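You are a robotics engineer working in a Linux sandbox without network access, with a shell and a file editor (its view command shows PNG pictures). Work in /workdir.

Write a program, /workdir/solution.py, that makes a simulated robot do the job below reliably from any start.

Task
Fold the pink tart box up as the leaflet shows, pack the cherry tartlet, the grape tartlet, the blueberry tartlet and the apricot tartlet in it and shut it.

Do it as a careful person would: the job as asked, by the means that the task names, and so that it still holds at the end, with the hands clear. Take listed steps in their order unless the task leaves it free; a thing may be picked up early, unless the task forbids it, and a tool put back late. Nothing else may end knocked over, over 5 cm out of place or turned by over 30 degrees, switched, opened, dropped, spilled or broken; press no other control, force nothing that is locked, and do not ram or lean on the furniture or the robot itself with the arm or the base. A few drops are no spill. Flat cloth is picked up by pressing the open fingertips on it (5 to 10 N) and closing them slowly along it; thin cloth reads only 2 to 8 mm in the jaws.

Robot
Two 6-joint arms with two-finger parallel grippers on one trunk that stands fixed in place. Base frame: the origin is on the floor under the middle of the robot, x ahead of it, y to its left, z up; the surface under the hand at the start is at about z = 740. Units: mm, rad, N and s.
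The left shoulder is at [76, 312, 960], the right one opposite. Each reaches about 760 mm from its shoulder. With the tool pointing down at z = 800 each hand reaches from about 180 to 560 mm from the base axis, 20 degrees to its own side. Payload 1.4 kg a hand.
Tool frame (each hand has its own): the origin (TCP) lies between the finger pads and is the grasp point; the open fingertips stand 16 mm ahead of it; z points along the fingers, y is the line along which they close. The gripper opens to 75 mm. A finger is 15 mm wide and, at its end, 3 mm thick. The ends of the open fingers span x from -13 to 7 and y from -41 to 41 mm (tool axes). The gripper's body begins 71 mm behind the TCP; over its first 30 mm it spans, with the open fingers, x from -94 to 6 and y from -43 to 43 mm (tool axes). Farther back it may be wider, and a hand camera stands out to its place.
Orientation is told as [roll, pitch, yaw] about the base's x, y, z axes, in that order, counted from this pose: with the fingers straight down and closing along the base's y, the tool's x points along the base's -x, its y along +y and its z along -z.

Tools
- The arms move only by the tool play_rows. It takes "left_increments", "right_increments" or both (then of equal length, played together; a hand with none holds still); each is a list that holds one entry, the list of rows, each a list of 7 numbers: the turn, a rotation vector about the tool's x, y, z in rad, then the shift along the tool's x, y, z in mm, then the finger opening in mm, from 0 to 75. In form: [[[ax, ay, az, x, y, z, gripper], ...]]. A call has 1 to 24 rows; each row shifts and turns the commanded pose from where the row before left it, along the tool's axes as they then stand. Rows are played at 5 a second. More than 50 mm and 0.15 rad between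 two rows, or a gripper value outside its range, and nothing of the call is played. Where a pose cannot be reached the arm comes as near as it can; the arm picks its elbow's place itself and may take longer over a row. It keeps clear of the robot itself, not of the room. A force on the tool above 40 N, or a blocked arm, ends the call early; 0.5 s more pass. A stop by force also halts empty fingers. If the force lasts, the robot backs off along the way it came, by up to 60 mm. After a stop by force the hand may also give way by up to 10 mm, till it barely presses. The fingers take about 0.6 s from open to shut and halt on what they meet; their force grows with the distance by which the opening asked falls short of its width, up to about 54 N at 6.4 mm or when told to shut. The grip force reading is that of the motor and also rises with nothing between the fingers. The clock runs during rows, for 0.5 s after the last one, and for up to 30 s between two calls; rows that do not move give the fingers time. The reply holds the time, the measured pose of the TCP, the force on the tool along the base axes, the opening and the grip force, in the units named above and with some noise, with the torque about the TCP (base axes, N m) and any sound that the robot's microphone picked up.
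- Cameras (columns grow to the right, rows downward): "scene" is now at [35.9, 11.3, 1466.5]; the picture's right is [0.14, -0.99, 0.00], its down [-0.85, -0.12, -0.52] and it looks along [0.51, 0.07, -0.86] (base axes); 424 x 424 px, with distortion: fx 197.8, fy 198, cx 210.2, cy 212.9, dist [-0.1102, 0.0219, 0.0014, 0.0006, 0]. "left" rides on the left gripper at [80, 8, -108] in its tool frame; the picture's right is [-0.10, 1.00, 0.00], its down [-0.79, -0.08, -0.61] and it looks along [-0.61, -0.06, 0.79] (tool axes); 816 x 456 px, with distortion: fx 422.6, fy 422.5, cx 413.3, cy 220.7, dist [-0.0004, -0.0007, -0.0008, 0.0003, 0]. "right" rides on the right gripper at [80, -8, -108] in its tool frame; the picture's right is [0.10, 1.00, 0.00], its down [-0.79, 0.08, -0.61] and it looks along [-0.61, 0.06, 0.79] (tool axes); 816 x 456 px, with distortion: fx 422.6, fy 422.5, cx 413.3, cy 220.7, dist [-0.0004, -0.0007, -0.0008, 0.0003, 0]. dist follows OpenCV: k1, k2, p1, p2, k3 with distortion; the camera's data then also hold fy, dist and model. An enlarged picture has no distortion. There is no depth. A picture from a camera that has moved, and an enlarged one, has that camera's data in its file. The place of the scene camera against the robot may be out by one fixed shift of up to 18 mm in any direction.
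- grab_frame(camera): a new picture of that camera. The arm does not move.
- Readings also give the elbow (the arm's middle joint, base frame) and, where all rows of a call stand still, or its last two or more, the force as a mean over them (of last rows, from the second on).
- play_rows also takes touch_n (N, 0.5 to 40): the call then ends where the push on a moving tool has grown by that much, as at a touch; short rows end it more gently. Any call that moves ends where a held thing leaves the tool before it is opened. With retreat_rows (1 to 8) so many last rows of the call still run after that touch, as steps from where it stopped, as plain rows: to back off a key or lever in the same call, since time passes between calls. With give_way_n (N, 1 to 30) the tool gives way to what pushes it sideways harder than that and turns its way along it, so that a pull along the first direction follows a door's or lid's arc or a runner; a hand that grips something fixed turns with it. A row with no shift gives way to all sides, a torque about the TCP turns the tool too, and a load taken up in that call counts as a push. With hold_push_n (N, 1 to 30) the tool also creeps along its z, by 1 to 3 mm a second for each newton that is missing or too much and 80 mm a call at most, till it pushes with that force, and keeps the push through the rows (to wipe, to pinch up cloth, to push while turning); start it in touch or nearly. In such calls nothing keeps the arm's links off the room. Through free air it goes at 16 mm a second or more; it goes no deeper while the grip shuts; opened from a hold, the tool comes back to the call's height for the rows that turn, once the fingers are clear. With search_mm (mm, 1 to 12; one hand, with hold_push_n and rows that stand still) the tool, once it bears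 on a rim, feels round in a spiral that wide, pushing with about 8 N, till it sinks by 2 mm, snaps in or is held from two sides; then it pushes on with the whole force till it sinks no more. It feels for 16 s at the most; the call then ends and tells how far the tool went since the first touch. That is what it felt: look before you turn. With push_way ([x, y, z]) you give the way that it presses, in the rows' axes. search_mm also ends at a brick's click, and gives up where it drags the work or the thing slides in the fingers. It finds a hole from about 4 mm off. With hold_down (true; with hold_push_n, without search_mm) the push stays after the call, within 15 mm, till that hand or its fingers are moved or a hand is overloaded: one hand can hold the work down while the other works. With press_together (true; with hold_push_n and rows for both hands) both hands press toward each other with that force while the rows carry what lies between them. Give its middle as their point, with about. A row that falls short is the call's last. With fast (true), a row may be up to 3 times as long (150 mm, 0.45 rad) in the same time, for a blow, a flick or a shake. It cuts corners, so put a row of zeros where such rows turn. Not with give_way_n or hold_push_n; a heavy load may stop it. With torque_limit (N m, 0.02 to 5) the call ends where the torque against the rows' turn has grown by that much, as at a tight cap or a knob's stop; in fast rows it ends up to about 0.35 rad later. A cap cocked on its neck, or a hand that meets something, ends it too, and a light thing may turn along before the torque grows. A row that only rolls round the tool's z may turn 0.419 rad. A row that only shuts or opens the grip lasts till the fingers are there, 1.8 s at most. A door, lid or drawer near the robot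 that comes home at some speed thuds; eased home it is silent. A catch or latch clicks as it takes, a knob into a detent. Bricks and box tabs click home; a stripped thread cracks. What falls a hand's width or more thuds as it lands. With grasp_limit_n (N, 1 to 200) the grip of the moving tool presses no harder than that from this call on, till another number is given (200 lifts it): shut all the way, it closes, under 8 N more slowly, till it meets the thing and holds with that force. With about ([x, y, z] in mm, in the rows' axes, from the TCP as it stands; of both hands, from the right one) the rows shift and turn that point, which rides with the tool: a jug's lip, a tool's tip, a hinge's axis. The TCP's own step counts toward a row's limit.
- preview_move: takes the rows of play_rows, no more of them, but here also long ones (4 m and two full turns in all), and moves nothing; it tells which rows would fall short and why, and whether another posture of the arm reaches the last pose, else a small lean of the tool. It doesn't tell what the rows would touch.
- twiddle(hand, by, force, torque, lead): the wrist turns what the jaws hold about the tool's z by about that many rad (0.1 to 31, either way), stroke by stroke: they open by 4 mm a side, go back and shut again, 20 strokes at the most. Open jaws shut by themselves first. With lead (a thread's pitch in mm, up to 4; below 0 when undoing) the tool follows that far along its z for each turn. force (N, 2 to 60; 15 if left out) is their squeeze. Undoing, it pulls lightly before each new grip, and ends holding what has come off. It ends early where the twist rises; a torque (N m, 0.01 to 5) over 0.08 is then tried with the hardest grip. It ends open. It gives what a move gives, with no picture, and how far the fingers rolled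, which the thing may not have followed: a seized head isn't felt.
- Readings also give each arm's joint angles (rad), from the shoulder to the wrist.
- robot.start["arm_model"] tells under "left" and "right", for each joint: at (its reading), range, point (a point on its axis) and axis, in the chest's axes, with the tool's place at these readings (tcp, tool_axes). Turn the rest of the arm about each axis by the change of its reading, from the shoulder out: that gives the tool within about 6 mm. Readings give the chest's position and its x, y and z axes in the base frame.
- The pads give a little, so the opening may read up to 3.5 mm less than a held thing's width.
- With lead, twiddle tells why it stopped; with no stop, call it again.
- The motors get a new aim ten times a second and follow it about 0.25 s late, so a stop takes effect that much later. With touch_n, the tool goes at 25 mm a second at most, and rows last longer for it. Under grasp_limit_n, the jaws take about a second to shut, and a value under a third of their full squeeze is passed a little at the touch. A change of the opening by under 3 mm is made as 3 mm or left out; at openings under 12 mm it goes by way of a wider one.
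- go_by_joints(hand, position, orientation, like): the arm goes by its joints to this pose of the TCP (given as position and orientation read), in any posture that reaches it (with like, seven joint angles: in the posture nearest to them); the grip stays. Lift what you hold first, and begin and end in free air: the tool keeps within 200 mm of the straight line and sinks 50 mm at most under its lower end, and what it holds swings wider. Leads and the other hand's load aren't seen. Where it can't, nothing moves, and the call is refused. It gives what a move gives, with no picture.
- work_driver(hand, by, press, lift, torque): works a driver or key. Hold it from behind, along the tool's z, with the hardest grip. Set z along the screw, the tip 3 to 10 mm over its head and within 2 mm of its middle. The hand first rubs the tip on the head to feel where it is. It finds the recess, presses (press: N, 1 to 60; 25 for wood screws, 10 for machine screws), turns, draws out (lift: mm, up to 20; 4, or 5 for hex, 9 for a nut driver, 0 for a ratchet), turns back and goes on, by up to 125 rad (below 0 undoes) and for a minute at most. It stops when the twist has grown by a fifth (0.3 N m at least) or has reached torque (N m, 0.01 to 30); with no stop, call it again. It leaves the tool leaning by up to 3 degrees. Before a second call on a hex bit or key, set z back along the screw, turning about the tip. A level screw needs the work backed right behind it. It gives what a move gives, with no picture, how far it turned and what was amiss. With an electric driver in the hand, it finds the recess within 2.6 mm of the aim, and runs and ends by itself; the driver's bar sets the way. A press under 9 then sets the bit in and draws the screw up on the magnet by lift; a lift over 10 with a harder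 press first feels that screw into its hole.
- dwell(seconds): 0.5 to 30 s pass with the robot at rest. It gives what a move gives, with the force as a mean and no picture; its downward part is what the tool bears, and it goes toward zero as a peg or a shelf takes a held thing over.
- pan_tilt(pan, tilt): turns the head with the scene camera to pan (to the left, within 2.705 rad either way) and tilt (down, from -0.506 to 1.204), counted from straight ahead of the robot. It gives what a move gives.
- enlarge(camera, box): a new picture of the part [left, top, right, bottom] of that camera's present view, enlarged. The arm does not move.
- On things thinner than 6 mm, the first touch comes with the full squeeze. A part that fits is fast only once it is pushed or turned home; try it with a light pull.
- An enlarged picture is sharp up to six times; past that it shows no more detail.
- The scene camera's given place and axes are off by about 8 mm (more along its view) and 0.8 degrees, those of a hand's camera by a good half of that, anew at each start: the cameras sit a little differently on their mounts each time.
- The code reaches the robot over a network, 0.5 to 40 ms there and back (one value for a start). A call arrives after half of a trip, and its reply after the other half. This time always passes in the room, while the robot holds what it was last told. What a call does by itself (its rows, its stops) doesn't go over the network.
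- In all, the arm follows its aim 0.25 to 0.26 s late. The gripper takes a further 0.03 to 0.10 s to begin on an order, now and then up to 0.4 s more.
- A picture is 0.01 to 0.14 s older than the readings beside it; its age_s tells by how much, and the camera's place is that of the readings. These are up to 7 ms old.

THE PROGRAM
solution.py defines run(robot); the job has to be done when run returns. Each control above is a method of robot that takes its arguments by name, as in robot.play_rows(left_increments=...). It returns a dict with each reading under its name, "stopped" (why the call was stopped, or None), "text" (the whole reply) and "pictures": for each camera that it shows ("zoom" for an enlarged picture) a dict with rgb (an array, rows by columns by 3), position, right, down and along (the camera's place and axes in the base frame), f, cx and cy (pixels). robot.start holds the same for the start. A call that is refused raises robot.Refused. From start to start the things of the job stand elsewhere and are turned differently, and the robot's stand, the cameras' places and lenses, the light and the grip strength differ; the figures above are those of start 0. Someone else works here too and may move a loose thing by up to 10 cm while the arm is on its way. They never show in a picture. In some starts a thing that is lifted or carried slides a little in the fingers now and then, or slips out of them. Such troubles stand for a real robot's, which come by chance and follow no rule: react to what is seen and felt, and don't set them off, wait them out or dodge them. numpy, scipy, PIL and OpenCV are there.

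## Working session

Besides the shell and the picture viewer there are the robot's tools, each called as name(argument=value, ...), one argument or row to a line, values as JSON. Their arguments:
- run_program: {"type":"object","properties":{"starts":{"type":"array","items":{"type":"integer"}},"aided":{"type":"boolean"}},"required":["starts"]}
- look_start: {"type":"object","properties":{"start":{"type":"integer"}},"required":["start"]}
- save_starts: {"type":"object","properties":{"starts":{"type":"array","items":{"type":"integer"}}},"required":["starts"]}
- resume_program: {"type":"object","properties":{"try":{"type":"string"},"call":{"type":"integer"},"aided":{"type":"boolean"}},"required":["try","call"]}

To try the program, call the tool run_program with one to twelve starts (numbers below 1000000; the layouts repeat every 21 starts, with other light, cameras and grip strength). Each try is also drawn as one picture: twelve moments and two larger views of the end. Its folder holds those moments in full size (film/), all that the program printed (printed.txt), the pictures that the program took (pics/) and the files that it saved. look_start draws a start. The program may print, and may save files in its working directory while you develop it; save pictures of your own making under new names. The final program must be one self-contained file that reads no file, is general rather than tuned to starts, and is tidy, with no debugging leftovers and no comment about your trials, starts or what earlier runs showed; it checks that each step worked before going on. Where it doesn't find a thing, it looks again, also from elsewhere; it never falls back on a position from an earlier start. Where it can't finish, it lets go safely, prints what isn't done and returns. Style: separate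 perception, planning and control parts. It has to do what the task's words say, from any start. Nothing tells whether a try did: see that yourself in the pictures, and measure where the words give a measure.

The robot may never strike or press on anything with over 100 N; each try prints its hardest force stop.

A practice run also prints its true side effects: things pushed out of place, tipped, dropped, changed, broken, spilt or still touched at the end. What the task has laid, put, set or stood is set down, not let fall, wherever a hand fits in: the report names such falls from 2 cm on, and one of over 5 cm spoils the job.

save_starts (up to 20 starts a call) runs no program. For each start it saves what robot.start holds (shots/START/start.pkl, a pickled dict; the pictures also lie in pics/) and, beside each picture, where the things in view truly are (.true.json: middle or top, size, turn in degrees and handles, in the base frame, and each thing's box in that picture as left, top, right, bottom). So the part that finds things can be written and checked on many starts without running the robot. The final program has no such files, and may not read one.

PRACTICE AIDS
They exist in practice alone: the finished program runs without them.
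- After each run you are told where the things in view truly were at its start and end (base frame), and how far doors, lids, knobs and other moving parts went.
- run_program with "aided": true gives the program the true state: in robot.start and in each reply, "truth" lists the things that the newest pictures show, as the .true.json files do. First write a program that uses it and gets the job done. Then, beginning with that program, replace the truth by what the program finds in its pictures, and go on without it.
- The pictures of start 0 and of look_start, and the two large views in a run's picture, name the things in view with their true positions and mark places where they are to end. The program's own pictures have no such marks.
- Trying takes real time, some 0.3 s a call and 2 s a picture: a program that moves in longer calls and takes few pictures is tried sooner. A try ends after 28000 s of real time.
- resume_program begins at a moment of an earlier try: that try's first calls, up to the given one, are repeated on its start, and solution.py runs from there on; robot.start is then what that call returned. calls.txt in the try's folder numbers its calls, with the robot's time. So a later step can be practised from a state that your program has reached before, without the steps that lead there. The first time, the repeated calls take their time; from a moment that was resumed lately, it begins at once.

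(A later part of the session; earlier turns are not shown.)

```bash
cd /workdir && cat src/d_control.py
```

```text
# ======================================================================================
# Control
# ======================================================================================

STIFFNESS = vec(80, 80, 80, 10, 10, 10)
BACKLASH = vec(0.0033, 0.0012, 0.0005, 0.0015, 0.0024, 0.0022)
SLUGGISH = vec(0, 0, 0, 0.5, 0.5, 0.5)
MOST_LAG, MOST_LAG_TURN = 88.0, 0.28
ROW_TIME = 0.2


class Arm:
    """What is known of one arm: its readings, its commanded posture and its joints' friction."""

    def __init__(self, start, hand):
        self.hand, self.chain = hand, Chain(start, hand)
        self.ahead = vec(0.005, 0.019, 0.008, 0.012, 0.0145, 0.012)
        self.astern = -vec(0.005, 0.025, 0.018, 0.014, 0.0145, 0.012)
        self.command = self.chain.zero.copy()
        self.lead, self.push, self.trim = np.zeros((3, 6))
        self.read(start)
        self.goal, self.grip = self.q.copy(), min(75.0, self.opening)

    def read(self, reply):
        rotation = Rotation.from_euler("xyz", reply[f"{self.hand}_orientation"]).as_matrix() @ POINTING_DOWN
        rough = vec(*reply[f"{self.hand}_joint angles"])[Chain.USED]
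        self.motors = self.chain.solve(pose(rotation, reply[f"{self.hand}_position"]), rough)[0]
        self.strain = self.command - self.motors
        self.q = self.motors - BACKLASH * self.leaning(self.strain)
        self.opening = reply[f"{self.hand}_opening"]
        self.force = vec(*reply[f"{self.hand}_contact_force"])

    def leaning(self, strain):
        return np.clip((2 * strain - self.ahead - self.astern) / (0.7 * (self.ahead - self.astern)), -1, 1)

    def strain_for(self, q, push, trim=0.0):
        """By how much the joints must be strained to push, kept below what the robot takes for a blocked arm."""
        strain = self.chain.torques(q, push[:3], TIP, push[3:]) / STIFFNESS + trim
        lag = np.linalg.inv(self.chain.forward(q)) @ self.chain.forward(q + strain)
        return strain / max(np.linalg.norm(lag[:3, 3]) / MOST_LAG, np.linalg.norm(turn_of(lag[:3, :3])) / MOST_LAG_TURN, 1)

    def command_for(self, goal, push, following):
        """The posture to command so that the arm, trailing by its friction, comes to the goal and pushes."""
        self.lead = np.clip(self.lead + 6 * (goal - self.goal), self.astern, self.ahead)
        self.goal, self.push = goal, push
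        goal = goal + SLUGGISH * (following - goal)
        return goal + self.lead + BACKLASH * self.leaning(self.lead) + self.strain_for(goal, push, self.trim)

    def halt(self, command):
        """Take note that a call was cut short at this commanded posture."""
        self.command, self.goal = command.copy(), self.q.copy()
        self.lead, self.push, self.trim = np.zeros((3, 6))

    def correct(self, before):
        """After a short move from a posture: take as load what the joints' strain has beyond friction and the push.

        Returns the force of that load.
        """
        spare = self.strain - self.strain_for(self.goal, self.push)
        moved = self.q - before
        lead = np.clip(spare - self.trim, self.astern, self.ahead)
        lead += 0.7 * (np.where(moved > 0, self.ahead, self.astern) - lead) * (np.abs(moved) > 0.002)
        self.trim = spare - lead
        self.lead, self.goal = np.clip(lead + 4 * (self.goal - self.q), self.astern, self.ahead), self.q.copy()
        levers = np.array([self.chain.torques(self.q, axis) for axis in np.eye(3)]).T
        return np.linalg.lstsq(levers / np.sqrt(STIFFNESS)[:, None], self.trim * np.sqrt(STIFFNESS), rcond=None)[0]

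    def learn_friction(self, moved):
        """After a move in free air, in which each joint last went by moved."""
        for bound, going in ((self.ahead, moved > 0.008), (self.astern, moved < -0.008)):
            going &= np.abs(self.strain - bound) < 0.015
            bound[going] += 0.2 * (self.strain - bound)[going]
        self.ahead, self.astern = np.maximum(self.ahead, 0.002), np.minimum(self.astern, -0.002)

    def rows_to(self, command, opening, pieces):
        """Rows for play_rows that take the commanded pose to that of the given posture."""
        before, after, rows = self.chain.forward(self.command), self.chain.forward(command), []
        rotation = turn_of(before[:3, :3].T @ after[:3, :3]) / pieces
        shift = (after[:3, 3] - before[:3, 3]) / pieces
        for k in range(pieces):
            rows.append([*rotation.tolist(), *(shift @ before[:3, :3] @ turn(k * rotation)).tolist(), float(np.clip(opening, 0, WIDEST))])
        self.command, self.grip = command, opening
        return rows

    def pieces_to(self, command):
        step = np.linalg.inv(self.chain.forward(self.command)) @ self.chain.forward(command)
        return int(max(np.linalg.norm(step[:3, 3]) / 48, np.linalg.norm(turn_of(step[:3, :3])) / 0.145)) + 1


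class Motion:
    """Moves both arms through true poses."""

    def __init__(self, robot):
        self.robot = robot
        self.arms = {hand: Arm(robot.start, hand) for hand in HANDS}
        self.tracker = Tracker({hand: arm.chain for hand, arm in self.arms.items()})

    def call(self, control, **arguments):
        reply = getattr(self.robot, control)(**arguments)
        for arm in self.arms.values():
            arm.read(reply)
        return reply

    def tool(self, hand):
        """Where the tool truly is."""
        return self.tracker.links(hand, self.arms[hand].q)[0]

    def aim(self, hand):
        """Where the tool was last sent."""
        return self.tracker.links(hand, self.arms[hand].goal)[0]

    def posture(self, hand, tool, near=None):
        """Joint angles for a true pose, or None where the arm cannot get there."""
        chain = self.arms[hand].chain
        q, miss = self.tracker.solve(hand, tool, chain.guess(tool) if near is None else near)
        if near is None:
            q, miss = self.tracker.solve(hand, tool, (q + np.pi) % (2 * np.pi) - np.pi)
        return q if miss < 1 and chain.margin(q) > 0.04 else None

    def jump(self, hand, q):
        """Go to a posture by the robot's own planner, which also makes the commanded pose known."""
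        arm = self.arms[hand]
        goal = arm.chain.forward(q)
        arm.command = q.copy()
        self.call("go_by_joints", hand=hand, position=goal[:3, 3].tolist(), like=np.insert(q, 2, 0).tolist(),
                  orientation=Rotation.from_matrix(goal[:3, :3] @ POINTING_DOWN).as_euler("xyz").tolist())
        arm.goal, arm.lead, arm.push, arm.trim = arm.q.copy(), arm.strain.copy(), np.zeros(6), np.zeros(6)

    def end_of(self, hand, track):
        arm = self.arms[hand]
        return track[-1] if track else (arm.goal, arm.push, arm.grip)

    def track_of(self, hand, steps, after=()):
        """Posture, push and opening for each row of straight moves through the steps."""
        track = list(after)
        q, push, opening = self.end_of(hand, track)
        tool = self.tracker.links(hand, q)[0]
        for step in steps:
            lead = pose(position=step.point)
            way = max(np.linalg.norm(apply(step.tool, step.point) - apply(tool, step.point)),
                      180 * np.linalg.norm(turn_of(tool[:3, :3].T @ step.tool[:3, :3])))
            count = max(step.rows, int(np.ceil(way / (step.speed * ROW_TIME) - 0.2)))
            opening = opening if step.opening is None else step.opening
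            for share in np.arange(1, count + 1) / count:
                q = self.posture(hand, blend(tool @ lead, step.tool @ lead, share) @ np.linalg.inv(lead), q)
                if q is None:
                    raise Failed(f"the {hand} arm cannot reach {np.round(step.tool[:3, 3])}")
                track.append((q, push + share * (step.push - push), opening))
            tool, push = step.tool, step.push
        return track

    def swing_of(self, hand, q, opening=None, after=()):
        """The track of a move by the joints, easing off at its end."""
        chain, (first, _, grip) = self.arms[hand].chain, self.end_of(hand, after)
        way = np.linalg.norm(chain.forward(q)[:3, 3] - chain.forward(first)[:3, 3])
        count = int(max(way / 32, np.abs(q - first).max() / 0.11)) + 2
        shares = 1 - (1 - np.arange(1, count + 1) / count) ** 1.3
        return [*after, *((first + share * (q - first), np.zeros(6), grip if opening is None else opening) for share in shares)]

    def get_clear(self, hand, opening):
        """From wherever a move has ended: ease off, open, and rise as nearly straight as the joints allow."""
        arm, tool, track = self.arms[hand], self.tool(hand), []
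        q = arm.q
        for height in (2, 4, 6, 12, 25, 40, 60, 80):
            q = self.tracker.solve(hand, pose(position=EZ * height) @ tool, q)[0]
            q = np.clip(q, arm.chain.low + 0.1, arm.chain.high - 0.1)
            track.append((q, arm.push * max(0.0, 1 - height / 6), opening))
        with contextlib.suppress(Failed):
            self.play({hand: track}, grasp_limit_n=200)
        self.jump(hand, q)

    def travel(self, hand, tool, opening=None, clear=75.0):
        """Go to a pose through free air, crossing with the fingertips at least that high over the table."""
        def over(place):
            lowest = min(apply(place, TIP + s * EY * WIDEST / 2)[2] for s in (1, -1))
            return pose(position=EZ * max(TABLE + clear - lowest, 0)) @ place

        q = self.posture(hand, over(tool))
        if q is None:
            raise Failed(f"the {hand} arm cannot reach {np.round(tool[:3, 3])}")
        now = self.aim(hand)
        track = self.track_of(hand, [] if np.allclose(over(now), now, atol=5) else [Step(over(now))])
        track = self.swing_of(hand, q, opening, track)
        self.play({hand: self.track_of(hand, [] if np.allclose(over(tool), tool) else [Step(tool, speed=80)], track)}, free=True)

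    def play(self, tracks, free=False, trimmed=False, **options):
        """Play the hands' tracks together.  free tells that they touch nothing."""
        length = max(len(track) for track in tracks.values())
        rows = {hand: [] for hand in tracks}
        moved = {hand: np.zeros(6) for hand in tracks}
        commands = []
        for k in range(length):
            due = {}
            for hand, track in tracks.items():
                arm = self.arms[hand]
                q, push, opening = track[min(k, len(track) - 1)]
                if k < len(track):
                    moved[hand] = q - arm.goal
                if not trimmed:
                    arm.trim = arm.trim * (1 - 1 / max(min(length, 3) - k, 1))
                due[hand] = np.clip(arm.command_for(q, push, track[min(k + 1, len(track) - 1)][0]), arm.chain.low + 0.02, arm.chain.high - 0.02), opening
            pieces = max(self.arms[hand].pieces_to(due[hand][0]) for hand in due)
            for hand in due:
                rows[hand] += self.arms[hand].rows_to(*due[hand], pieces)
            commands += [{hand: due[hand][0] for hand in due}] * pieces
        for first in range(0, len(commands), 24):
            reply = self.call("play_rows", **{f"{hand}_increments": [rows[hand][first:first + 24]] for hand in rows}, **options)
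            short = [reply[key] for key in reply if "as far as the arm can" in key]
            if reply["stopped"] or short:
                for hand in rows:
                    row = first + int(re.search(r"\d+", short[0]).group()) - 1 if short else None
                    self.arms[hand].halt(self.arms[hand].motors if reply["stopped"] else commands[row][hand])
                for hand in set(HANDS) - set(rows) if reply["stopped"] else ():
                    self.press_again(hand)
                raise Failed(f"a move was cut short ({reply['stopped'] or short[0]})")
        if free:
            for hand in tracks:
                self.arms[hand].learn_friction(moved[hand])

    def press_again(self, hand):
        """A stop takes the push from an idle arm too: give it back."""
        arm = self.arms[hand]
        track = [(arm.goal, share * arm.push, arm.grip) for share in (0.5, 1, 1)]
        arm.halt(arm.motors)
        if track[-1][1].any():
            self.play({hand: track})

    def move(self, hand, *steps, **options):
        self.play({hand: self.track_of(hand, steps)}, **options)

    def squeeze(self, hand, opening, force=200, rows=3):
        """Work the jaws alone."""
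        self.arms[hand].grip = opening
        return self.call("play_rows", **{f"{hand}_increments": [[[0.0] * 6 + [opening]] * rows]}, grasp_limit_n=force)

    def follow(self, hand, steps, most, within=np.inf, **options):
        """Go through the steps one by one, making up after each for what resists.

        Returns the steps that were reached, to within that distance, with no more than that much extra force.
        """
        arm = self.arms[hand]
        for count, step in enumerate(steps):
            for _ in range(5):
                before = arm.q
                self.move(hand, step, trimmed=True, **options)
                if np.linalg.norm(arm.correct(before)) > most:
                    return steps[:count]
                if np.linalg.norm(apply(self.tool(hand), step.point) - apply(step.tool, step.point)) < within:
                    break
        return steps

    def retrace(self, hand, steps, **options):
        """Go back through steps, pushing no more."""
        self.move(hand, *(Step(step.tool, step.opening, speed=120) for step in steps[::-1]), **options)

    def settle(self, hand, tool, within=1.2, tries=4):
        """In free air: bring the fingertips to within that distance of where the pose has them."""
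        arm = self.arms[hand]
        for attempt in range(tries + 1):
            miss = np.linalg.norm(apply(tool, TIP) - apply(self.tool(hand), TIP))
            goal = self.posture(hand, tool, arm.q)
            if miss < within or attempt == tries or goal is None:
                return miss
            error = goal - arm.q
            lever = np.abs(arm.chain.torques(arm.q, unit(apply(tool, TIP) - apply(self.tool(hand), TIP)))) * 1000
            going = np.abs(error) * np.maximum(lever, 100) > 0.4
            slack = np.where(error > 0, np.maximum(arm.ahead, arm.strain), np.minimum(arm.astern, arm.strain))
            arm.lead = np.where(going, slack, arm.strain)
            command = np.where(going, goal + slack + BACKLASH * np.sign(error), arm.command)
            arm.goal = goal
            self.call("play_rows", **{f"{hand}_increments": [arm.rows_to(command, arm.grip, arm.pieces_to(command))]})
```

```bash
cd /workdir && cat src/e_job.py
```

```text
# ======================================================================================
# The job
# ======================================================================================

PARKED = {hand: pose(turn([0, -0.1, 0]) @ POINTING_DOWN, (230, s * 430, 950)) for hand, s in (("left", 1), ("right", -1))}
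VIEWS = {"right": [((-90, -60, 190), (0.2, 0.05, -1), (-1, 0, 0)), ((-60, -60, 100), (0.1, 0.1, -1), (-1, 0, 0)),
                   ((-40, 0, 70), (0.3, 0.2, -1), (-0.3, -1, 0)), ((-60, -20, 70), (0.1, 0.3, -1), (-0.5, 1, 0))],
         "left": [((-70, 120, 190), (0.3, -0.4, -1), (-1, 0.3, 0)), ((-40, 100, 100), (0.3, -0.3, -1), (-1, 0.3, 0)),
                  ((-40, 70, 70), (0.3, -0.5, -1), (0, 1, 0)), ((-60, 80, 70), (0.4, -0.3, -1), (-1, -0.4, 0))]}


def settings(creases, low, high):
    """Candidate angles of creases that bend alike."""
    return [dict.fromkeys(creases, angle) for angle in np.arange(low, high, 0.035 / len(creases))]


class Job:
    def __init__(self, robot):
        self.motion = Motion(robot)
        self.arms, self.tracker = self.motion.arms, self.motion.tracker
        self.eyes = Eyes(robot, self.arms, self.tracker)

    def at(self, place, z, x, point=TIP):
        return pointing(self.tracker.box(), place, z, x, point)

    def angle(self, *creases):
        return sum(self.tracker.angles()[crease] for crease in creases)

    def park(self, hand):
        self.motion.travel(hand, PARKED[hand])

    def recover(self, hand):
        """After a move that was cut short: let go, rise, and make the commanded pose known again."""
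        self.motion.get_clear(hand, min(WIDEST, self.arms[hand].opening + 20))

    # ---- getting ready ----

    def find_box(self):
        for hand in HANDS:
            self.motion.jump(hand, self.motion.posture(hand, PARKED[hand]))
        for point in ((400, -40), (400, -300), (400, 300)):
            self.eyes.turn_head(point)
            if self.eyes.see_blank():
                return
        raise Failed("the flat box was not found")

    def calibrate(self, hand):
        """Learn an arm's errors from several views of the box."""
        for k, view in enumerate(VIEWS[hand]):
            self.motion.travel(hand, self.at(*view), WIDEST)
            self.eyes.look(hand) if k else self.eyes.check_mount(hand)

    def slide_box(self, goal, within=10):
        """Draw the box over the table by two fingertips pressed on its base."""
        motion = self.motion
        for attempt in range(6):
            way = vec(*goal, TABLE) - self.tracker.box()[:3, 3]
            if np.linalg.norm(way) < within * (1 if attempt < 3 else 2):
                return
            flat = max(self.tracker.get("creases")) < 0.05
            first, above = (self.at((0, -62 if flat else -25, z), -EZ, -EX) for z in (3, 14))
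            last = pose(position=1.25 * way + 4 * unit(way)) @ first
            motion.travel("right", above, WIDEST)
            motion.move("right", Step(first, speed=30), Step(first, push=-8 * EZ, rows=3),
                        Step(first, push=4 * unit(way) - 9 * EZ), Step(last, push=5 * unit(way) - 9 * EZ, speed=70, rows=2))
            after = motion.tool("right")
            motion.move("right", Step(pose(position=EZ * 3) @ after, rows=2), Step(pose(position=EZ * 90) @ after))
            if flat:
                self.park("right")
                if not self.eyes.see_blank():
                    break
            else:
                self.tracker.box_may_move(3 + 0.15 * np.linalg.norm(way), 0.04, (*way[:2], 0))
                motion.travel("right", self.at(*VIEWS["right"][0]))
                self.eyes.look("right")
        raise Failed("the box could not be drawn into reach")

    # ---- folding with one hand ----

    def pinch_side(self, crease, along):
        """Which way round the right hand stands at a crease, and how far it can tilt there."""
        choices = []
        for side in (1, -1):
            pinch = Pinch(self.tracker.panels(), crease, along, side)
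            for tilt in np.arange(0, 0.9, 0.04):
                q = self.motion.posture("right", pinch.tool(tilt, 60, -28, 3))
                if q is None or self.arms["right"].chain.margin(q) < 0.12:
                    break
                choices.append((tilt, self.arms["right"].chain.margin(q), side))
        if not choices:
            raise Failed(f"the {crease} is out of reach")
        steepest, _, side = max(choices)
        return side, steepest

    def prise(self, pinch, width, steepest):
        """Pinch a flat panel between its edge and a fingertip at its crease, and tilt it up."""
        motion, arm, press, top = self.motion, self.arms["right"], 19, min(steepest, 0.7)
        opening = min(WIDEST, width + 21)
        motion.move("right", pinch.step(-0.05, opening, -13, 14, speed=60), pinch.step(-0.06, opening, -13, 2, speed=20),
                    pinch.step(-0.06, opening, -13, press=press, moment=-0.15, rows=3))
        motion.move("right", pinch.step(-0.06, opening - 8, -9, press=press, moment=-0.15, grip=0, rows=7), grasp_limit_n=20)
        opening = arm.opening
        x = apply(np.linalg.inv(pinch.frame) @ motion.tool("right"), pinch.foot(opening))[0]
        motion.move("right", pinch.step(top, opening, x, 5, press, grip=opening - 12, rows=6))
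        self.leave(pinch, top, x, press)

    def lift(self, pinch, width, rest, steepest):
        """Take a panel that stands off the table by its edge, and carry it as far as the hand can tilt."""
        motion, press, foot = self.motion, 18, widest_foot(width, rest)
        first = np.clip((width * np.sin(rest) - 12) / WIDEST, -0.03, 0.1)
        tilts = np.linspace(first + 0.06, min(steepest, 0.7), 6)
        least = max(foot * np.cos(tilts[-1]) - 4, 14)
        motion.move("right", *self.descent(pinch, first, foot), pinch.step(first, WIDEST, -foot, press=press, rows=3))
        motion.move("right", pinch.step(first, WIDEST - 5, -foot, press=press, grip=least, rows=3),
                    *(pinch.step(tilt, opening, 2 - foot, press=press, moment=0.4 * tilt, grip=least)
                      for tilt, opening in zip(tilts, plan_lift(width, rest, foot - 2, tilts))), grasp_limit_n=11)
        self.leave(pinch, tilts[-1], 2 - foot, press)

    def flatten(self, pinch, crease, width, rest, bend):
        """Lay a raised panel over onto the card."""
        motion, press, foot = self.motion, 18, widest_foot(width, rest)
        rows = plan_flatten(width, rest, foot, bend)
        motion.move("right", *self.descent(pinch, 0.06, foot), pinch.step(0.06, WIDEST, -foot, press=press, rows=3))
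        motion.move("right", *(pinch.step(tilt, opening, -foot, press=press, grip=grip,
                                          moment=crease_moment(crease, angle, rest) * (1 + foot * np.cos(angle) / lever))
                               for (tilt, opening, angle, lever), grip in zip(rows, in_steps([row[1] for row in rows], WIDEST))))
        motion.call("dwell", seconds=5)
        motion.move("right", *(pinch.step(tilt, opening + 6, -foot, press=press) for tilt, opening, angle, _ in rows[-2::-2] if angle > 1.9),
                    pinch.step(0.3, WIDEST, -foot, press=press, rows=3), *self.ascent(pinch, 0.3, -foot))

    def descent(self, pinch, tilt, foot):
        return [pinch.step(tilt, WIDEST, 5 - foot, 18, speed=70), pinch.step(tilt, WIDEST, 3 - foot, 9, speed=30),
                pinch.step(tilt, WIDEST, -foot, 3, speed=20)]

    def ascent(self, pinch, tilt, x):
        return [pinch.step(tilt, WIDEST, x, 6, rows=2), pinch.step(tilt, WIDEST, x + 3, 16), pinch.step(0, WIDEST, x + 3, 70, speed=120)]

    def leave(self, pinch, tilt, x, press):
        """Let a panel spring back while the foot still holds the card down, then rise."""
        opening = self.arms["right"].opening
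        self.motion.move("right", pinch.step(tilt, opening + 6, x, press=press, grip=min(WIDEST, opening + 16), rows=2),
                         pinch.step(tilt / 2, WIDEST, x, press=press, rows=3), *self.ascent(pinch, tilt / 2, x), grasp_limit_n=200)

    def crease(self, creases, along, width, wanted, enough):
        """Bend a panel in stages until it rests at about the wanted angle."""
        candidates, crease = (), creases[0]
        for _ in range(12):
            side, steepest = self.pinch_side(crease, along)
            self.motion.travel("right", Pinch(self.tracker.panels(), crease, along, side).tool(0, WIDEST, -22, 78), WIDEST)
            self.eyes.look("right", candidates)
            rest, pinch = self.angle(*creases), Pinch(self.tracker.panels(), crease, along, side)
            if rest > enough:
                return
            try:
                if rest < 0.1:
                    self.prise(pinch, width, steepest)
                elif rest < 0.9:
                    self.lift(pinch, width, rest, steepest)
                else:
                    self.flatten(pinch, crease, width, rest, bend_for(wanted - 0.12))
            except Failed as trouble:
                print(f"{crease}: {trouble}")
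                self.recover("right")
            self.tracker.box_may_move(6, 0.04)
            candidates = settings(creases, rest / len(creases) - 0.2, 2.1 / len(creases))
        raise Failed(f"the {crease} does not stay up")

    # ---- folding with both hands ----

    def placed(self, place, rotation, point=TIP):
        return self.tracker.box() @ pose(rotation, np.asarray(place, float) - rotation @ point)

    def hold(self, hand, place, rotation):
        """Press the card onto the table with shut fingers."""
        above, down = (self.placed((*place, z), rotation) for z in (16, 3))
        self.motion.travel(hand, above, 0)
        self.motion.move(hand, Step(down, speed=30), Step(down, push=-20 * EZ, rows=4))

    def let_go(self, hand):
        tool = self.motion.tool(hand)
        self.motion.move(hand, Step(pose(position=EZ * 3) @ tool, rows=3), Step(pose(position=EZ * 75) @ tool))

    def press_side(self, side, rotation):
        """Sweep a raised side wall over with the right hand's shut fingers and press its crease."""
        motion, outward = self.motion, np.sign(PANELS[side].middle[0]) * EX
        motion.travel("right", self.placed((HALF_WIDTH + 50) * outward + (0, -20, 75), rotation), 0)
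        self.eyes.look("right")
        steps = plan_sweep(self.tracker.box(), self.tracker.angles(), [side], ((HALF_WIDTH + 37) * outward[0], -20), lambda _: rotation, 2.85)
        first = self.shifted(steps[0].tool, 10 * outward)
        motion.move("right", Step(self.shifted(first, 40 * EZ)), Step(first, speed=70))
        reached = motion.follow("right", steps, 24, 4)
        motion.call("dwell", seconds=4)
        motion.retrace("right", steps[-9:len(reached)])
        tool = motion.aim("right")
        motion.move("right", Step(self.shifted(tool, 14 * outward)), Step(self.shifted(tool, 20 * outward + 50 * EZ)))
        self.eyes.look("right", settings([side], 1.0, 1.9))

    def side_pose(self, side, angle, height=14):
        return astride(self.tracker.box(), side, angle, -45, height, -0.3, 1)

    def grip_side(self, side, angle):
        """Take a side wall between the right hand's jaws and hold it at an angle."""
        self.motion.travel("right", self.side_pose(side, angle, 75), 50)
        self.motion.move("right", Step(self.side_pose(side, angle), speed=70))
        self.motion.settle("right", self.side_pose(side, angle))
        self.motion.move("right", Step(self.side_pose(side, angle), 0, rows=7), grasp_limit_n=30)

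    def leave_side(self, side):
        """Set the gripped side wall upright and let go."""
        self.motion.move("right", Step(self.side_pose(side, 1.62), rows=3), Step(self.side_pose(side, 1.62), 14, rows=2),
                         Step(self.side_pose(side, 1.62), 45, rows=2), Step(self.side_pose(side, 1.57, 80)), grasp_limit_n=200)

    def turn_ear(self, hand, ear, rotation):
        motion, candidates = self.motion, ()
        for _ in range(4):
            motion.travel(hand, plan_ear(self.tracker.box(), self.tracker.angles(), ear, rotation, 2.65)[0][0].tool, 0)
            self.eyes.look(hand, candidates)
            if self.angle(ear) > 1.2:
                return
            approach, push, leave = plan_ear(self.tracker.box(), self.tracker.angles(), ear, rotation, 2.65)
            motion.move(hand, *approach)
            motion.follow(hand, push, 10)
            motion.call("dwell", seconds=3)
            motion.move(hand, *leave)
            self.tracker.box_may_move(2, 0.02)
            candidates = settings([ear], self.angle(ear) - 0.2, 1.9)
        raise Failed(f"the {ear} does not stay in")

    def shifted(self, tool, way):
        """A pose moved by a way that is told in box axes."""
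        return pose(position=self.tracker.box()[:3, :3] @ way) @ tool

    def look_at_start(self, hand, plan, above=70):
        """Look from above the start of a plan, and plan anew."""
        self.motion.travel(hand, self.shifted(plan()[0].tool, EZ * above), plan()[0].opening)
        self.eyes.look(hand)
        return plan()

    def back_out(self, steps):
        """Take the left hand back through steps and away from the front wall."""
        self.motion.retrace("left", steps)
        tool = self.motion.aim("left")
        self.motion.move("left", Step(self.shifted(tool, vec(0, 50, 3))), Step(self.shifted(tool, vec(0, 50, 80))))

    def crease_front(self):
        motion = self.motion
        self.hold("right", (0, -35), leaning(-0.35))
        steps = self.look_at_start("left", lambda: plan_raise(self.tracker.box(), self.tracker.angles(), 1.5))
        motion.move("left", Step(steps[0].tool, speed=60))
        motion.follow("left", steps[:-1], 10)
        motion.follow("left", steps[-1:], 10, 3)
        motion.call("dwell", seconds=3)
        motion.move("left", Step(self.placed((0, 150, 36), leaning(0.9))), Step(self.placed((0, 180, 90), leaning(0.7))))
        self.let_go("right")
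        self.eyes.look("left", settings(["front"], 0, 1.2))

    def roll_front(self):
        motion = self.motion
        self.hold("right", (0, -35), leaning(-0.35))
        steps = self.look_at_start("left", lambda: plan_roll(self.tracker.box(), self.tracker.angles()))
        motion.move("left", Step(steps[0].tool, speed=60))
        reached = motion.follow("left", steps, 12, 7)
        if len(reached) == len(steps):
            for force in (15, 30, 45):
                motion.squeeze("left", 0, force, 6)
                print('squeeze', force, self.arms['left'].opening, self.R.last['left_grip_force'], self.R.tr(True), self.R.last['stopped'])
                if self.arms["left"].opening < 11:
                    break
            motion.squeeze("left", 0, 5, 6)
            print('squeeze', 5, self.arms['left'].opening, self.R.last['left_grip_force'], self.R.tr(True))
            motion.squeeze("left", 30)
            print('open', self.R.tr(True))
            motion.move("left", Step(self.placed((0, 83, 12), leaning(0, 0.4)), rows=2), Step(self.placed((0, 83, 80), leaning(0, 0.4))))
            self.let_go("right")
        else:
            self.back_out(steps[len(reached) // 2:len(reached) + 1])
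        self.eyes.look("left")

    def press_rim(self):
        """Press the rim down with both fingertips, so that the tabs go home."""
        above, down = (self.at((0, 82, z), -EZ, -EY, TIP * EZ) for z in (66, 53))
        self.motion.travel("right", self.shifted(above, 40 * EZ), WIDEST)
        self.eyes.look("right")
        above, down = (self.at((0, 82, z), -EZ, -EY, TIP * EZ) for z in (62, 52))
        self.motion.move("right", Step(above, speed=70))
        self.motion.settle("right", above)
        for force in (8, 16, 24, 30):
            self.motion.move("right", Step(down, push=-force * EZ, rows=4))
            print(self.R.last['text'][:60].replace('\n', ' '), [w for w in self.R.last['text'].split('\n') if 'click' in w or 'sound' in w])
        self.let_go("right")

    def carry_lid(self):
        """Swing the lid and the back wall up by the far wing."""
        motion = self.motion
        steps = self.look_at_start("right", lambda: plan_carry(self.tracker.box(), self.tracker.angles(), 1.35, 0.2), 60)
        motion.move("right", Step(steps[0].tool, 30, speed=60))
        motion.settle("right", steps[0].tool)
        motion.squeeze("right", 0, 14, 6)
        for step in steps[1:]:
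            try:
                motion.follow("right", [step], 12)
            except Failed as trouble:
                print(trouble)
        motion.call("dwell", seconds=3)
        motion.retrace("right", steps[8:])
        motion.squeeze("right", 16)
        tool = motion.aim("right")
        motion.move("right", Step(tool @ pose(position=-60 * EZ)))
        self.eyes.look("right", settings(["back"], 0.2, 1.2))

    def shut_lid(self):
        motion = self.motion
        steps = plan_shut(self.tracker.box(), self.tracker.angles())
        behind = self.shifted(steps[0].tool, vec(0, -30, -5)) @ pose(position=-110 * EZ)
        motion.travel("right", behind, 0, 200)
        motion.move("right", Step(self.shifted(steps[0].tool, vec(0, -30, -5))), steps[0])
        motion.follow("right", steps[:11], 10)
        self.let_go("left")
        self.park("left")
        motion.follow("right", steps[11:], 10)
        last = steps[-1].tool
        motion.move("right", Step(last, push=-12 * EZ, rows=4))
        motion.call("dwell", seconds=5)
        motion.move("right", Step(self.shifted(last, vec(0, -3, 10)), rows=3))
        motion.move("right", Step(self.shifted(last, vec(0, -60, 20)), rows=3))
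        motion.move("right", Step(self.shifted(last, vec(0, -160, 40)), rows=3))
        for _ in range(3):
            motion.call("dwell", seconds=5)
            self.eyes.look("right")
            print(self.R.tr(True))
```

```bash
cd /workdir && cat dev/dbg.py dev/e.py dev/marg.py dev/brief.py
```

```text
# ---- development only ----
import pickle, time, os, builtins, sys, traceback
def print(*a):
    with open('out.txt','a') as f: builtins.print(*a,file=f)
TN={'near side':'right side','far side':'left side','near front ear':'right front ear','far front ear':'left front ear','near back ear':'right back ear','far back ear':'left back ear','front':'front wall','rim':'wall top','inner':'inner wall','back':'back wall','lid':'lid','flap':'lid flap','near wing':'right lid wing','far wing':'left lid wing'}
AID=True
def ab(n): return ''.join(w[0] for w in n.split()).upper() if ' ' in n else n
class Log:
    def __init__(s,robot):
        s.r=robot; s.log=[]; s.start=robot.start; s.Refused=robot.Refused; s.truth={}; s.clock=0; s.n=0; s.take(robot.start); s.said={}; s.verbose=False; s.last={}
    def take(s,r):
        s.now={t['name']:t for t in r.get('truth') or []}; s.truth.update(s.now); s.clock=r.get('clock',s.clock); s.last=r
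    def __getattr__(s,n):
        f=getattr(s.r,n)
        def g(**k):
            r=f(**k); s.take(r); s.n+=1
            s.log.append((n,k,{a:b for a,b in r.items() if a not in('pictures','text')}))
            for w in r.get('text','').split('\n'):
                if len(w)<300 and re.search('sound|heard|click|thud|microphone',w): print('   SOUND',s.n,w,[a for a in r if re.search('sound|hear|click|micro',a)])
            return r
        return g
    def ang(s,k):
        t=s.truth.get('pink tart box '+TN[k]); return t['now'] if t else np.nan
    def tr(s,full=False):
        """what changed in the truth"""
        b=s.now.get('pink tart box'); o=''
        if b:
            t=f"({b['centre'][0]:.0f},{b['centre'][1]:.0f},{b['centre'][2]-740:.0f})y{(b['yaw']%360)-180:.0f}"+(f"t{b['tilt']}" if b['tilt'] else '')
            if full or t!=s.said.get('box'): o=t+' '
            s.said['box']=t
        for k,v in TN.items():
            t=s.now.get('pink tart box '+v)
            if t and (abs(t['now']-s.said.get(k,0))>0.9 or full and abs(t['now'])>1): o+=f"{ab(k)}={t['now']:.0f} "; s.said[k]=t['now']
        return o
def overlay(T,cam,name):
    im=np.ascontiguousarray(cam.rgb.copy()); f=T.last_fit
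    for p,ok in zip(f['pixels'],f['fits']): cv2.circle(im,tuple(np.round(p).astype(int)),1,(0,255,0) if ok else (0,0,255),-1)
    cv2.imwrite(name+'.jpg',im[...,::-1],[cv2.IMWRITE_JPEG_QUALITY,88])
def caller():
    for f in traceback.extract_stack()[::-1]:
        if f.name not in ('caller','play','move','follow','fit','look','look_from_head','check_mount','dplay','dfit'): return f.name
def state_of(J):
    return dict(T={k:v for k,v in J.tracker.__dict__.items() if k not in('chains','see_fingers')},arms={h:{k:v for k,v in a.__dict__.items() if k!='chain'} for h,a in J.arms.items()},wide=J.eyes.wide and J.eyes.wide.__dict__,
                chains={h:a.chain.__dict__ for h,a in J.arms.items()},job={k:v for k,v in J.__dict__.items() if k not in('motion','arms','tracker','eyes','R')})
def restore(J,s):
    J.tracker.__dict__.update(s['T']); J.__dict__.update(s['job'])
    for h,a in J.arms.items(): a.__dict__.update(s['arms'][h]); a.chain.__dict__.update(s['chains'][h])
    J.eyes.wide=Camera.__new__(Camera); J.eyes.wide.__dict__.update(s['wide'])
def mark(J,tag=''):
    R=J.R; pickle.dump(dict(state_of(J),n=R.n,truth=R.truth,clock=R.clock),open(f'cp{R.n}.pkl','wb')); print(f'== CP {R.n} t={R.clock:.0f} {tag} | {R.tr(True)}')
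def resumed(J):
    """load the checkpoint that belongs to this moment"""
    import glob
    R=J.R
    if R.clock<1: return None
    for f in sorted(glob.glob('/workdir/runs/*/cp*.pkl'),reverse=True):
        s=pickle.load(open(f,'rb'))
        if abs(s['clock']-R.clock)<0.35 and abs(s['arms']['right']['opening']-R.start['right_opening'])<1 and np.abs(np.array(R.start['right_joint angles'])[Chain.USED]-s['arms']['right']['motors']).max()<0.004:
            restore(J,s); R.n=s['n']; R.truth={**s['truth'],**R.truth}; print('resumed',f); return s['n']
    raise SystemExit('no checkpoint')
def instrument(J,R):
    J.R=R; M,E,T=J.motion,J.eyes,J.tracker; play,fit=M.play,E.fit; dry=type(R.r).__name__=='Fake'
    def dplay(tracks,free=False,**k):
        try: play(tracks,free,**k)
        finally:
            t=R.tr()
            if (not free and R.verbose) or ('=' in t):
                o=f'#{R.n} {caller()}'
                for h in tracks:
                    a=M.arms[h]; Bi=np.linalg.inv(T.box()); to=Bi@M.tool(h); w=a.opening
                    tips=sorted((apply(to,TIP+s*EY*w/2) for s in (1,-1)),key=lambda p:np.linalg.norm(p[:2]-[0,-100]))
                    f=lambda v:'['+' '.join(f'{x:.0f}' for x in v)+']'
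                    o+=f" {h[0]}"+(f(tips[0])+f(tips[1]) if w>8 else f(apply(to,TIP)))+f" e{f(apply(to,TIP)-apply(Bi@M.aim(h),TIP))} F{f(a.force)} g{w:.0f}/{R.last.get(h+'_grip_force',0):.0f}"
                print(o,'|',t)
    def dfit(cam,source,candidates=()):
        if dry:
            for k in (candidates[0] if candidates else ()): T.expect(k,DRY(k,T.angles()[k]),0.01)
            return 1,100
        pickle.dump(dict(state_of(J),cam=dict(cam.__dict__,rgb=cv2.imencode('.png',cam.rgb)[1]),source=source,candidates=candidates,truth={k:R.ang(k) for k in TN},box=R.truth.get('pink tart box')),open(f'look{R.n:04d}.pkl','wb'))
        if AID and R.truth:
            for k in TN:
                if np.isfinite(R.ang(k)) and abs(np.degrees(T.angles()[k])-R.ang(k))>1.5: T.expect(k,np.radians(R.ang(k)),0.015)
            tb=R.truth['pink tart box']; now=vec(*tb['centre'][:2],np.radians(tb['yaw']%360-180)); off=getattr(J,'gauge',None); idx=T.part['box'][[0,1,5]]
            if off is not None and np.abs(now+off-T.x[idx]).dot([1,1,100])>6: T.x[idx]=now+off
            r=fit(cam,source,()); J.gauge=T.x[idx]-now
        else: r=fit(cam,source,candidates)
        if 1:
            overlay(T,cam,f'o{R.n:04d}_{source}'); b=T.get('box')
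        bad=' '.join(f'{ab(k)}={np.degrees(v):.0f}/{R.ang(k):.0f}' for k,v in T.angles().items() if (candidates and k in candidates[0]) or abs(np.degrees(v)-R.ang(k))>3)
        tb=R.truth.get('pink tart box'); e=f"err({b[0]-tb['centre'][0]:.0f},{b[1]-tb['centre'][1]:.0f},{np.degrees(b[5])-(tb['yaw']%360-180):.0f})" if tb else f'est({b[0]:.0f},{b[1]:.0f},{np.degrees(b[5]):.0f})'
        print(f'  look#{R.n} {source[0]} {r[0]:.2f} {r[1]} {e} {bad}'+(' score' if candidates else ''))
        return r
    M.play,E.fit=dplay,dfit
    if dry: T.see_fingers=lambda *a: 1
def DRY(k,a): return min(1.62,a*2+0.25)
def run(robot):
    np.set_printoptions(precision=2,suppress=True,linewidth=200)
    R=Log(robot); J=Job(R); instrument(J,R)
    try: exp(J,resumed(J))
    except Failed as e:
        print('FAILED',e,[f.name+':'+str(f.lineno) for f in traceback.extract_tb(e.__traceback__)][1:]); 
        if type(robot).__name__=='Fake': raise
    finally: pickle.dump(R.log,open('log.pkl','wb')); print('END',R.n,R.clock,R.tr(True))
def prep(J):
    J.find_box(); J.calibrate('right')
    if type(J.R.r).__name__=='Fake': J.tracker.x[J.tracker.part['box'][:2]]=[400,-195]
    J.slide_box((403,-195)); J.park('right'); J.calibrate('left')
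def sides(J):
    J.hold('left',(0,168),leaning(0.5))
    for s in ('near','far'): J.crease([s+' side'],0,48.8,1.63,1.28)
    J.let_go('left')
def inner(J):
    J.R.verbose=True
    J.park('left'); J.crease(['rim','inner'],-16,54.3,1,0.26)
def ears(J):
    J.R.verbose=False
    for s,rot in (('near',leaning(0.5,0,-0.6)),('far',leaning(0.55,0.35))):
        J.grip_side(s+' side',1.5); J.turn_ear('left',s+' front ear',lambda a: rot); J.leave_side(s+' side')
def pre(J):
    J.R.verbose=True; J.crease_front()
def roll(J):
    J.R.verbose=True; J.roll_front()
def rim(J):
    J.R.verbose=True; J.park('left'); J.press_rim()
def bears(J):
    J.R.verbose=False; J.park('right'); J.hold('left',(0,12),leaning(0.48,0.2))
    for s,rot in (('near',leaning(-0.3,0,-0.8)),('far',leaning(-0.4,0.2))): J.turn_ear('right',s+' back ear',lambda a: rot)
def flap(J):
    J.crease(['flap'],0,41.5,1.75,1.62)
def wings(J):
    for s in ('near','far'): J.crease([s+' wing'],-230,41.3,1.7,1.55)
def reflap(J):
    J.let_go('left'); J.hold('left',(-10,15),leaning(0.5,0.5,-0.8)); J.crease(['flap'],-25,41.5,1.8,1.62)
def carry(J):
    J.R.verbose=True; J.carry_lid()
def shut(J):
    J.R.verbose=True; J.shut_lid()
STAGES=[prep,sides,inner,ears,pre,roll,rim,bears,flap,wings,reflap,carry]
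def exp(J,n):
    for k in range(getattr(J,'stage',0),len(STAGES)):
        STAGES[k](J); J.stage=k+1; mark(J,STAGES[k].__name__)
"""joint margins of plans: exec after import"""
import sys,runpy,pickle,numpy as np
sys.path.insert(0,'/workdir/dev'); import dry
G=runpy.run_path('/workdir/solution.py'); globals().update(G); del print
np.set_printoptions(precision=2,suppress=True,linewidth=200)
F=dry.Fake(3,G); J=Job(F); M=J.motion; T=J.tracker
def setbox(x,y,yaw=0): T.x[T.part['box'][[0,1,5]]]=[x,y,np.radians(yaw)]
def margin(hand,steps):
    """least joint margin (with the push), the joint, least x of the hand's parts"""
    ch=M.arms[hand].chain; q=None; worst=(9,0); lx=999
    for s in steps:
        q0,miss=T.solve(hand,s.tool,ch.guess(s.tool) if q is None else q)
        if q is None: q0,miss=T.solve(hand,s.tool,(q0+np.pi)%(2*np.pi)-np.pi)
        q=q0
        if miss>1: return 'far'
        c=q+ch.torques(q,s.push[:3],TIP,s.push[3:])/STIFFNESS
        m=np.minimum(np.minimum(q,c)-ch.low,ch.high-np.maximum(q,c)); worst=min(worst,(round(m.min(),2),int(m.argmin())))
        lx=min(lx,min(p[:,0].min()-r for p,r in robot_shapes(ch.forward(c),ch.links(c)[1],s.opening or 0)[:4]))
    return f'{worst[0]:.2f}j{worst[1]}x{lx:.0f}'
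BOXES=[(398,-190,0),(385,-200,5),(410,-200,-5),(410,-180,5),(385,-180,-5)]
def over(hand,plan,label=''):
    o=[]
    for b in BOXES: setbox(*b); o.append(margin(hand,plan()))
    print(label,*o)
from scipy.spatial import ConvexHull
def cloud_of(hand,tool,opening):
    ch=M.arms[hand].chain; q=M.posture(hand,tool)
    if q is None: return None
    out=[]
    for c,pad in robot_shapes(tool,ch.links(q)[1],opening):
        w=np.random.RandomState(0).dirichlet(np.full(len(c),0.15),150); out.append((np.vstack([c,w@c]),pad))
    return out
def apart(lsteps,rsteps):
    """least distance between the arms"""
    from scipy.spatial.distance import cdist
    best=(999,)
    for a in lsteps:
        A=cloud_of('left',a.tool,a.opening or 0)
        for b in rsteps:
            B=cloud_of('right',b.tool,b.opening or 0)
            if A is None or B is None: return 'far'
            best=min(best,min((round(cdist(p,r).min()-u-v),i,j) for i,(p,u) in enumerate(A) for j,(r,v) in enumerate(B)))
    return best
def hand_cloud(opening):
    P=[]
    for z in np.arange(-62,15.1,2.):
        b=np.interp(z,(-62,-35,0,12.3,15),(-60,-42.2,-19.3,-8.7,-7)); t=np.interp(z,(-62,-10,15),(27,6.4,2.2))
        P+=[(x,s*(opening/2+y),z) for s in (1,-1) for x in np.linspace(b,6.5,int((6.5-b)/3)+2) for y in (0,t)]
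    P+=[(x,y,z) for x in np.arange(-94,6.1,4) for y in np.linspace(-43,43,22) for z in (-71,-86,-101) if z==-71 or x in(-94,6) or abs(y)==43]
    return np.array(P)
def clear(tool,opening,angles,skip=('base',)):
    """least distance from the hand to each panel, smallest first"""
    poses=fold(T.box(),angles); W=apply(tool,hand_cloud(opening)); out=[]
    for n in PANELS:
        if n in skip: continue
        L=apply(np.linalg.inv(poses[n]),W); do=PANELS[n].outside(L); dz=np.abs(L[:,2]-1.5)-1.5
        out.append((round(float(np.where((do>0)&(dz>0),np.hypot(do,dz),np.maximum(do,dz)).min()),1),n))
    return min(out)
TRAY=dict.fromkeys(HINGES,1.571); TRAY.update(back=0.,lid=0.,flap=1.75)
"""one line per stroke: python3 dev/brief.py RUN"""
import sys,re,glob
for d in sorted(glob.glob(f'/workdir/runs/{sys.argv[1]}*')):
    print('#####',d.split('/')[-1]); line=''
    for l in open(d+'/out.txt'):
        l=l.rstrip()
        if l.startswith('#'):
            w=l.split(); g=re.findall(r' g(\d+/\d+)',l); line+=f" {w[1]}[{g[-1] if g else ''}]"+l.split('|')[1].rstrip()
        elif l.startswith('  look'):
            w=l.split(); sus=float(w[2])<0.6
            if 'score' in l or sus or '=' in l: line+=f" -> {w[0][4:]} "+' '.join(w[5:] if not sus else w[2:]).replace('score','s'); print(line); line=''
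        else:
            if line: print(line); line=''
            print(l[:170])
```

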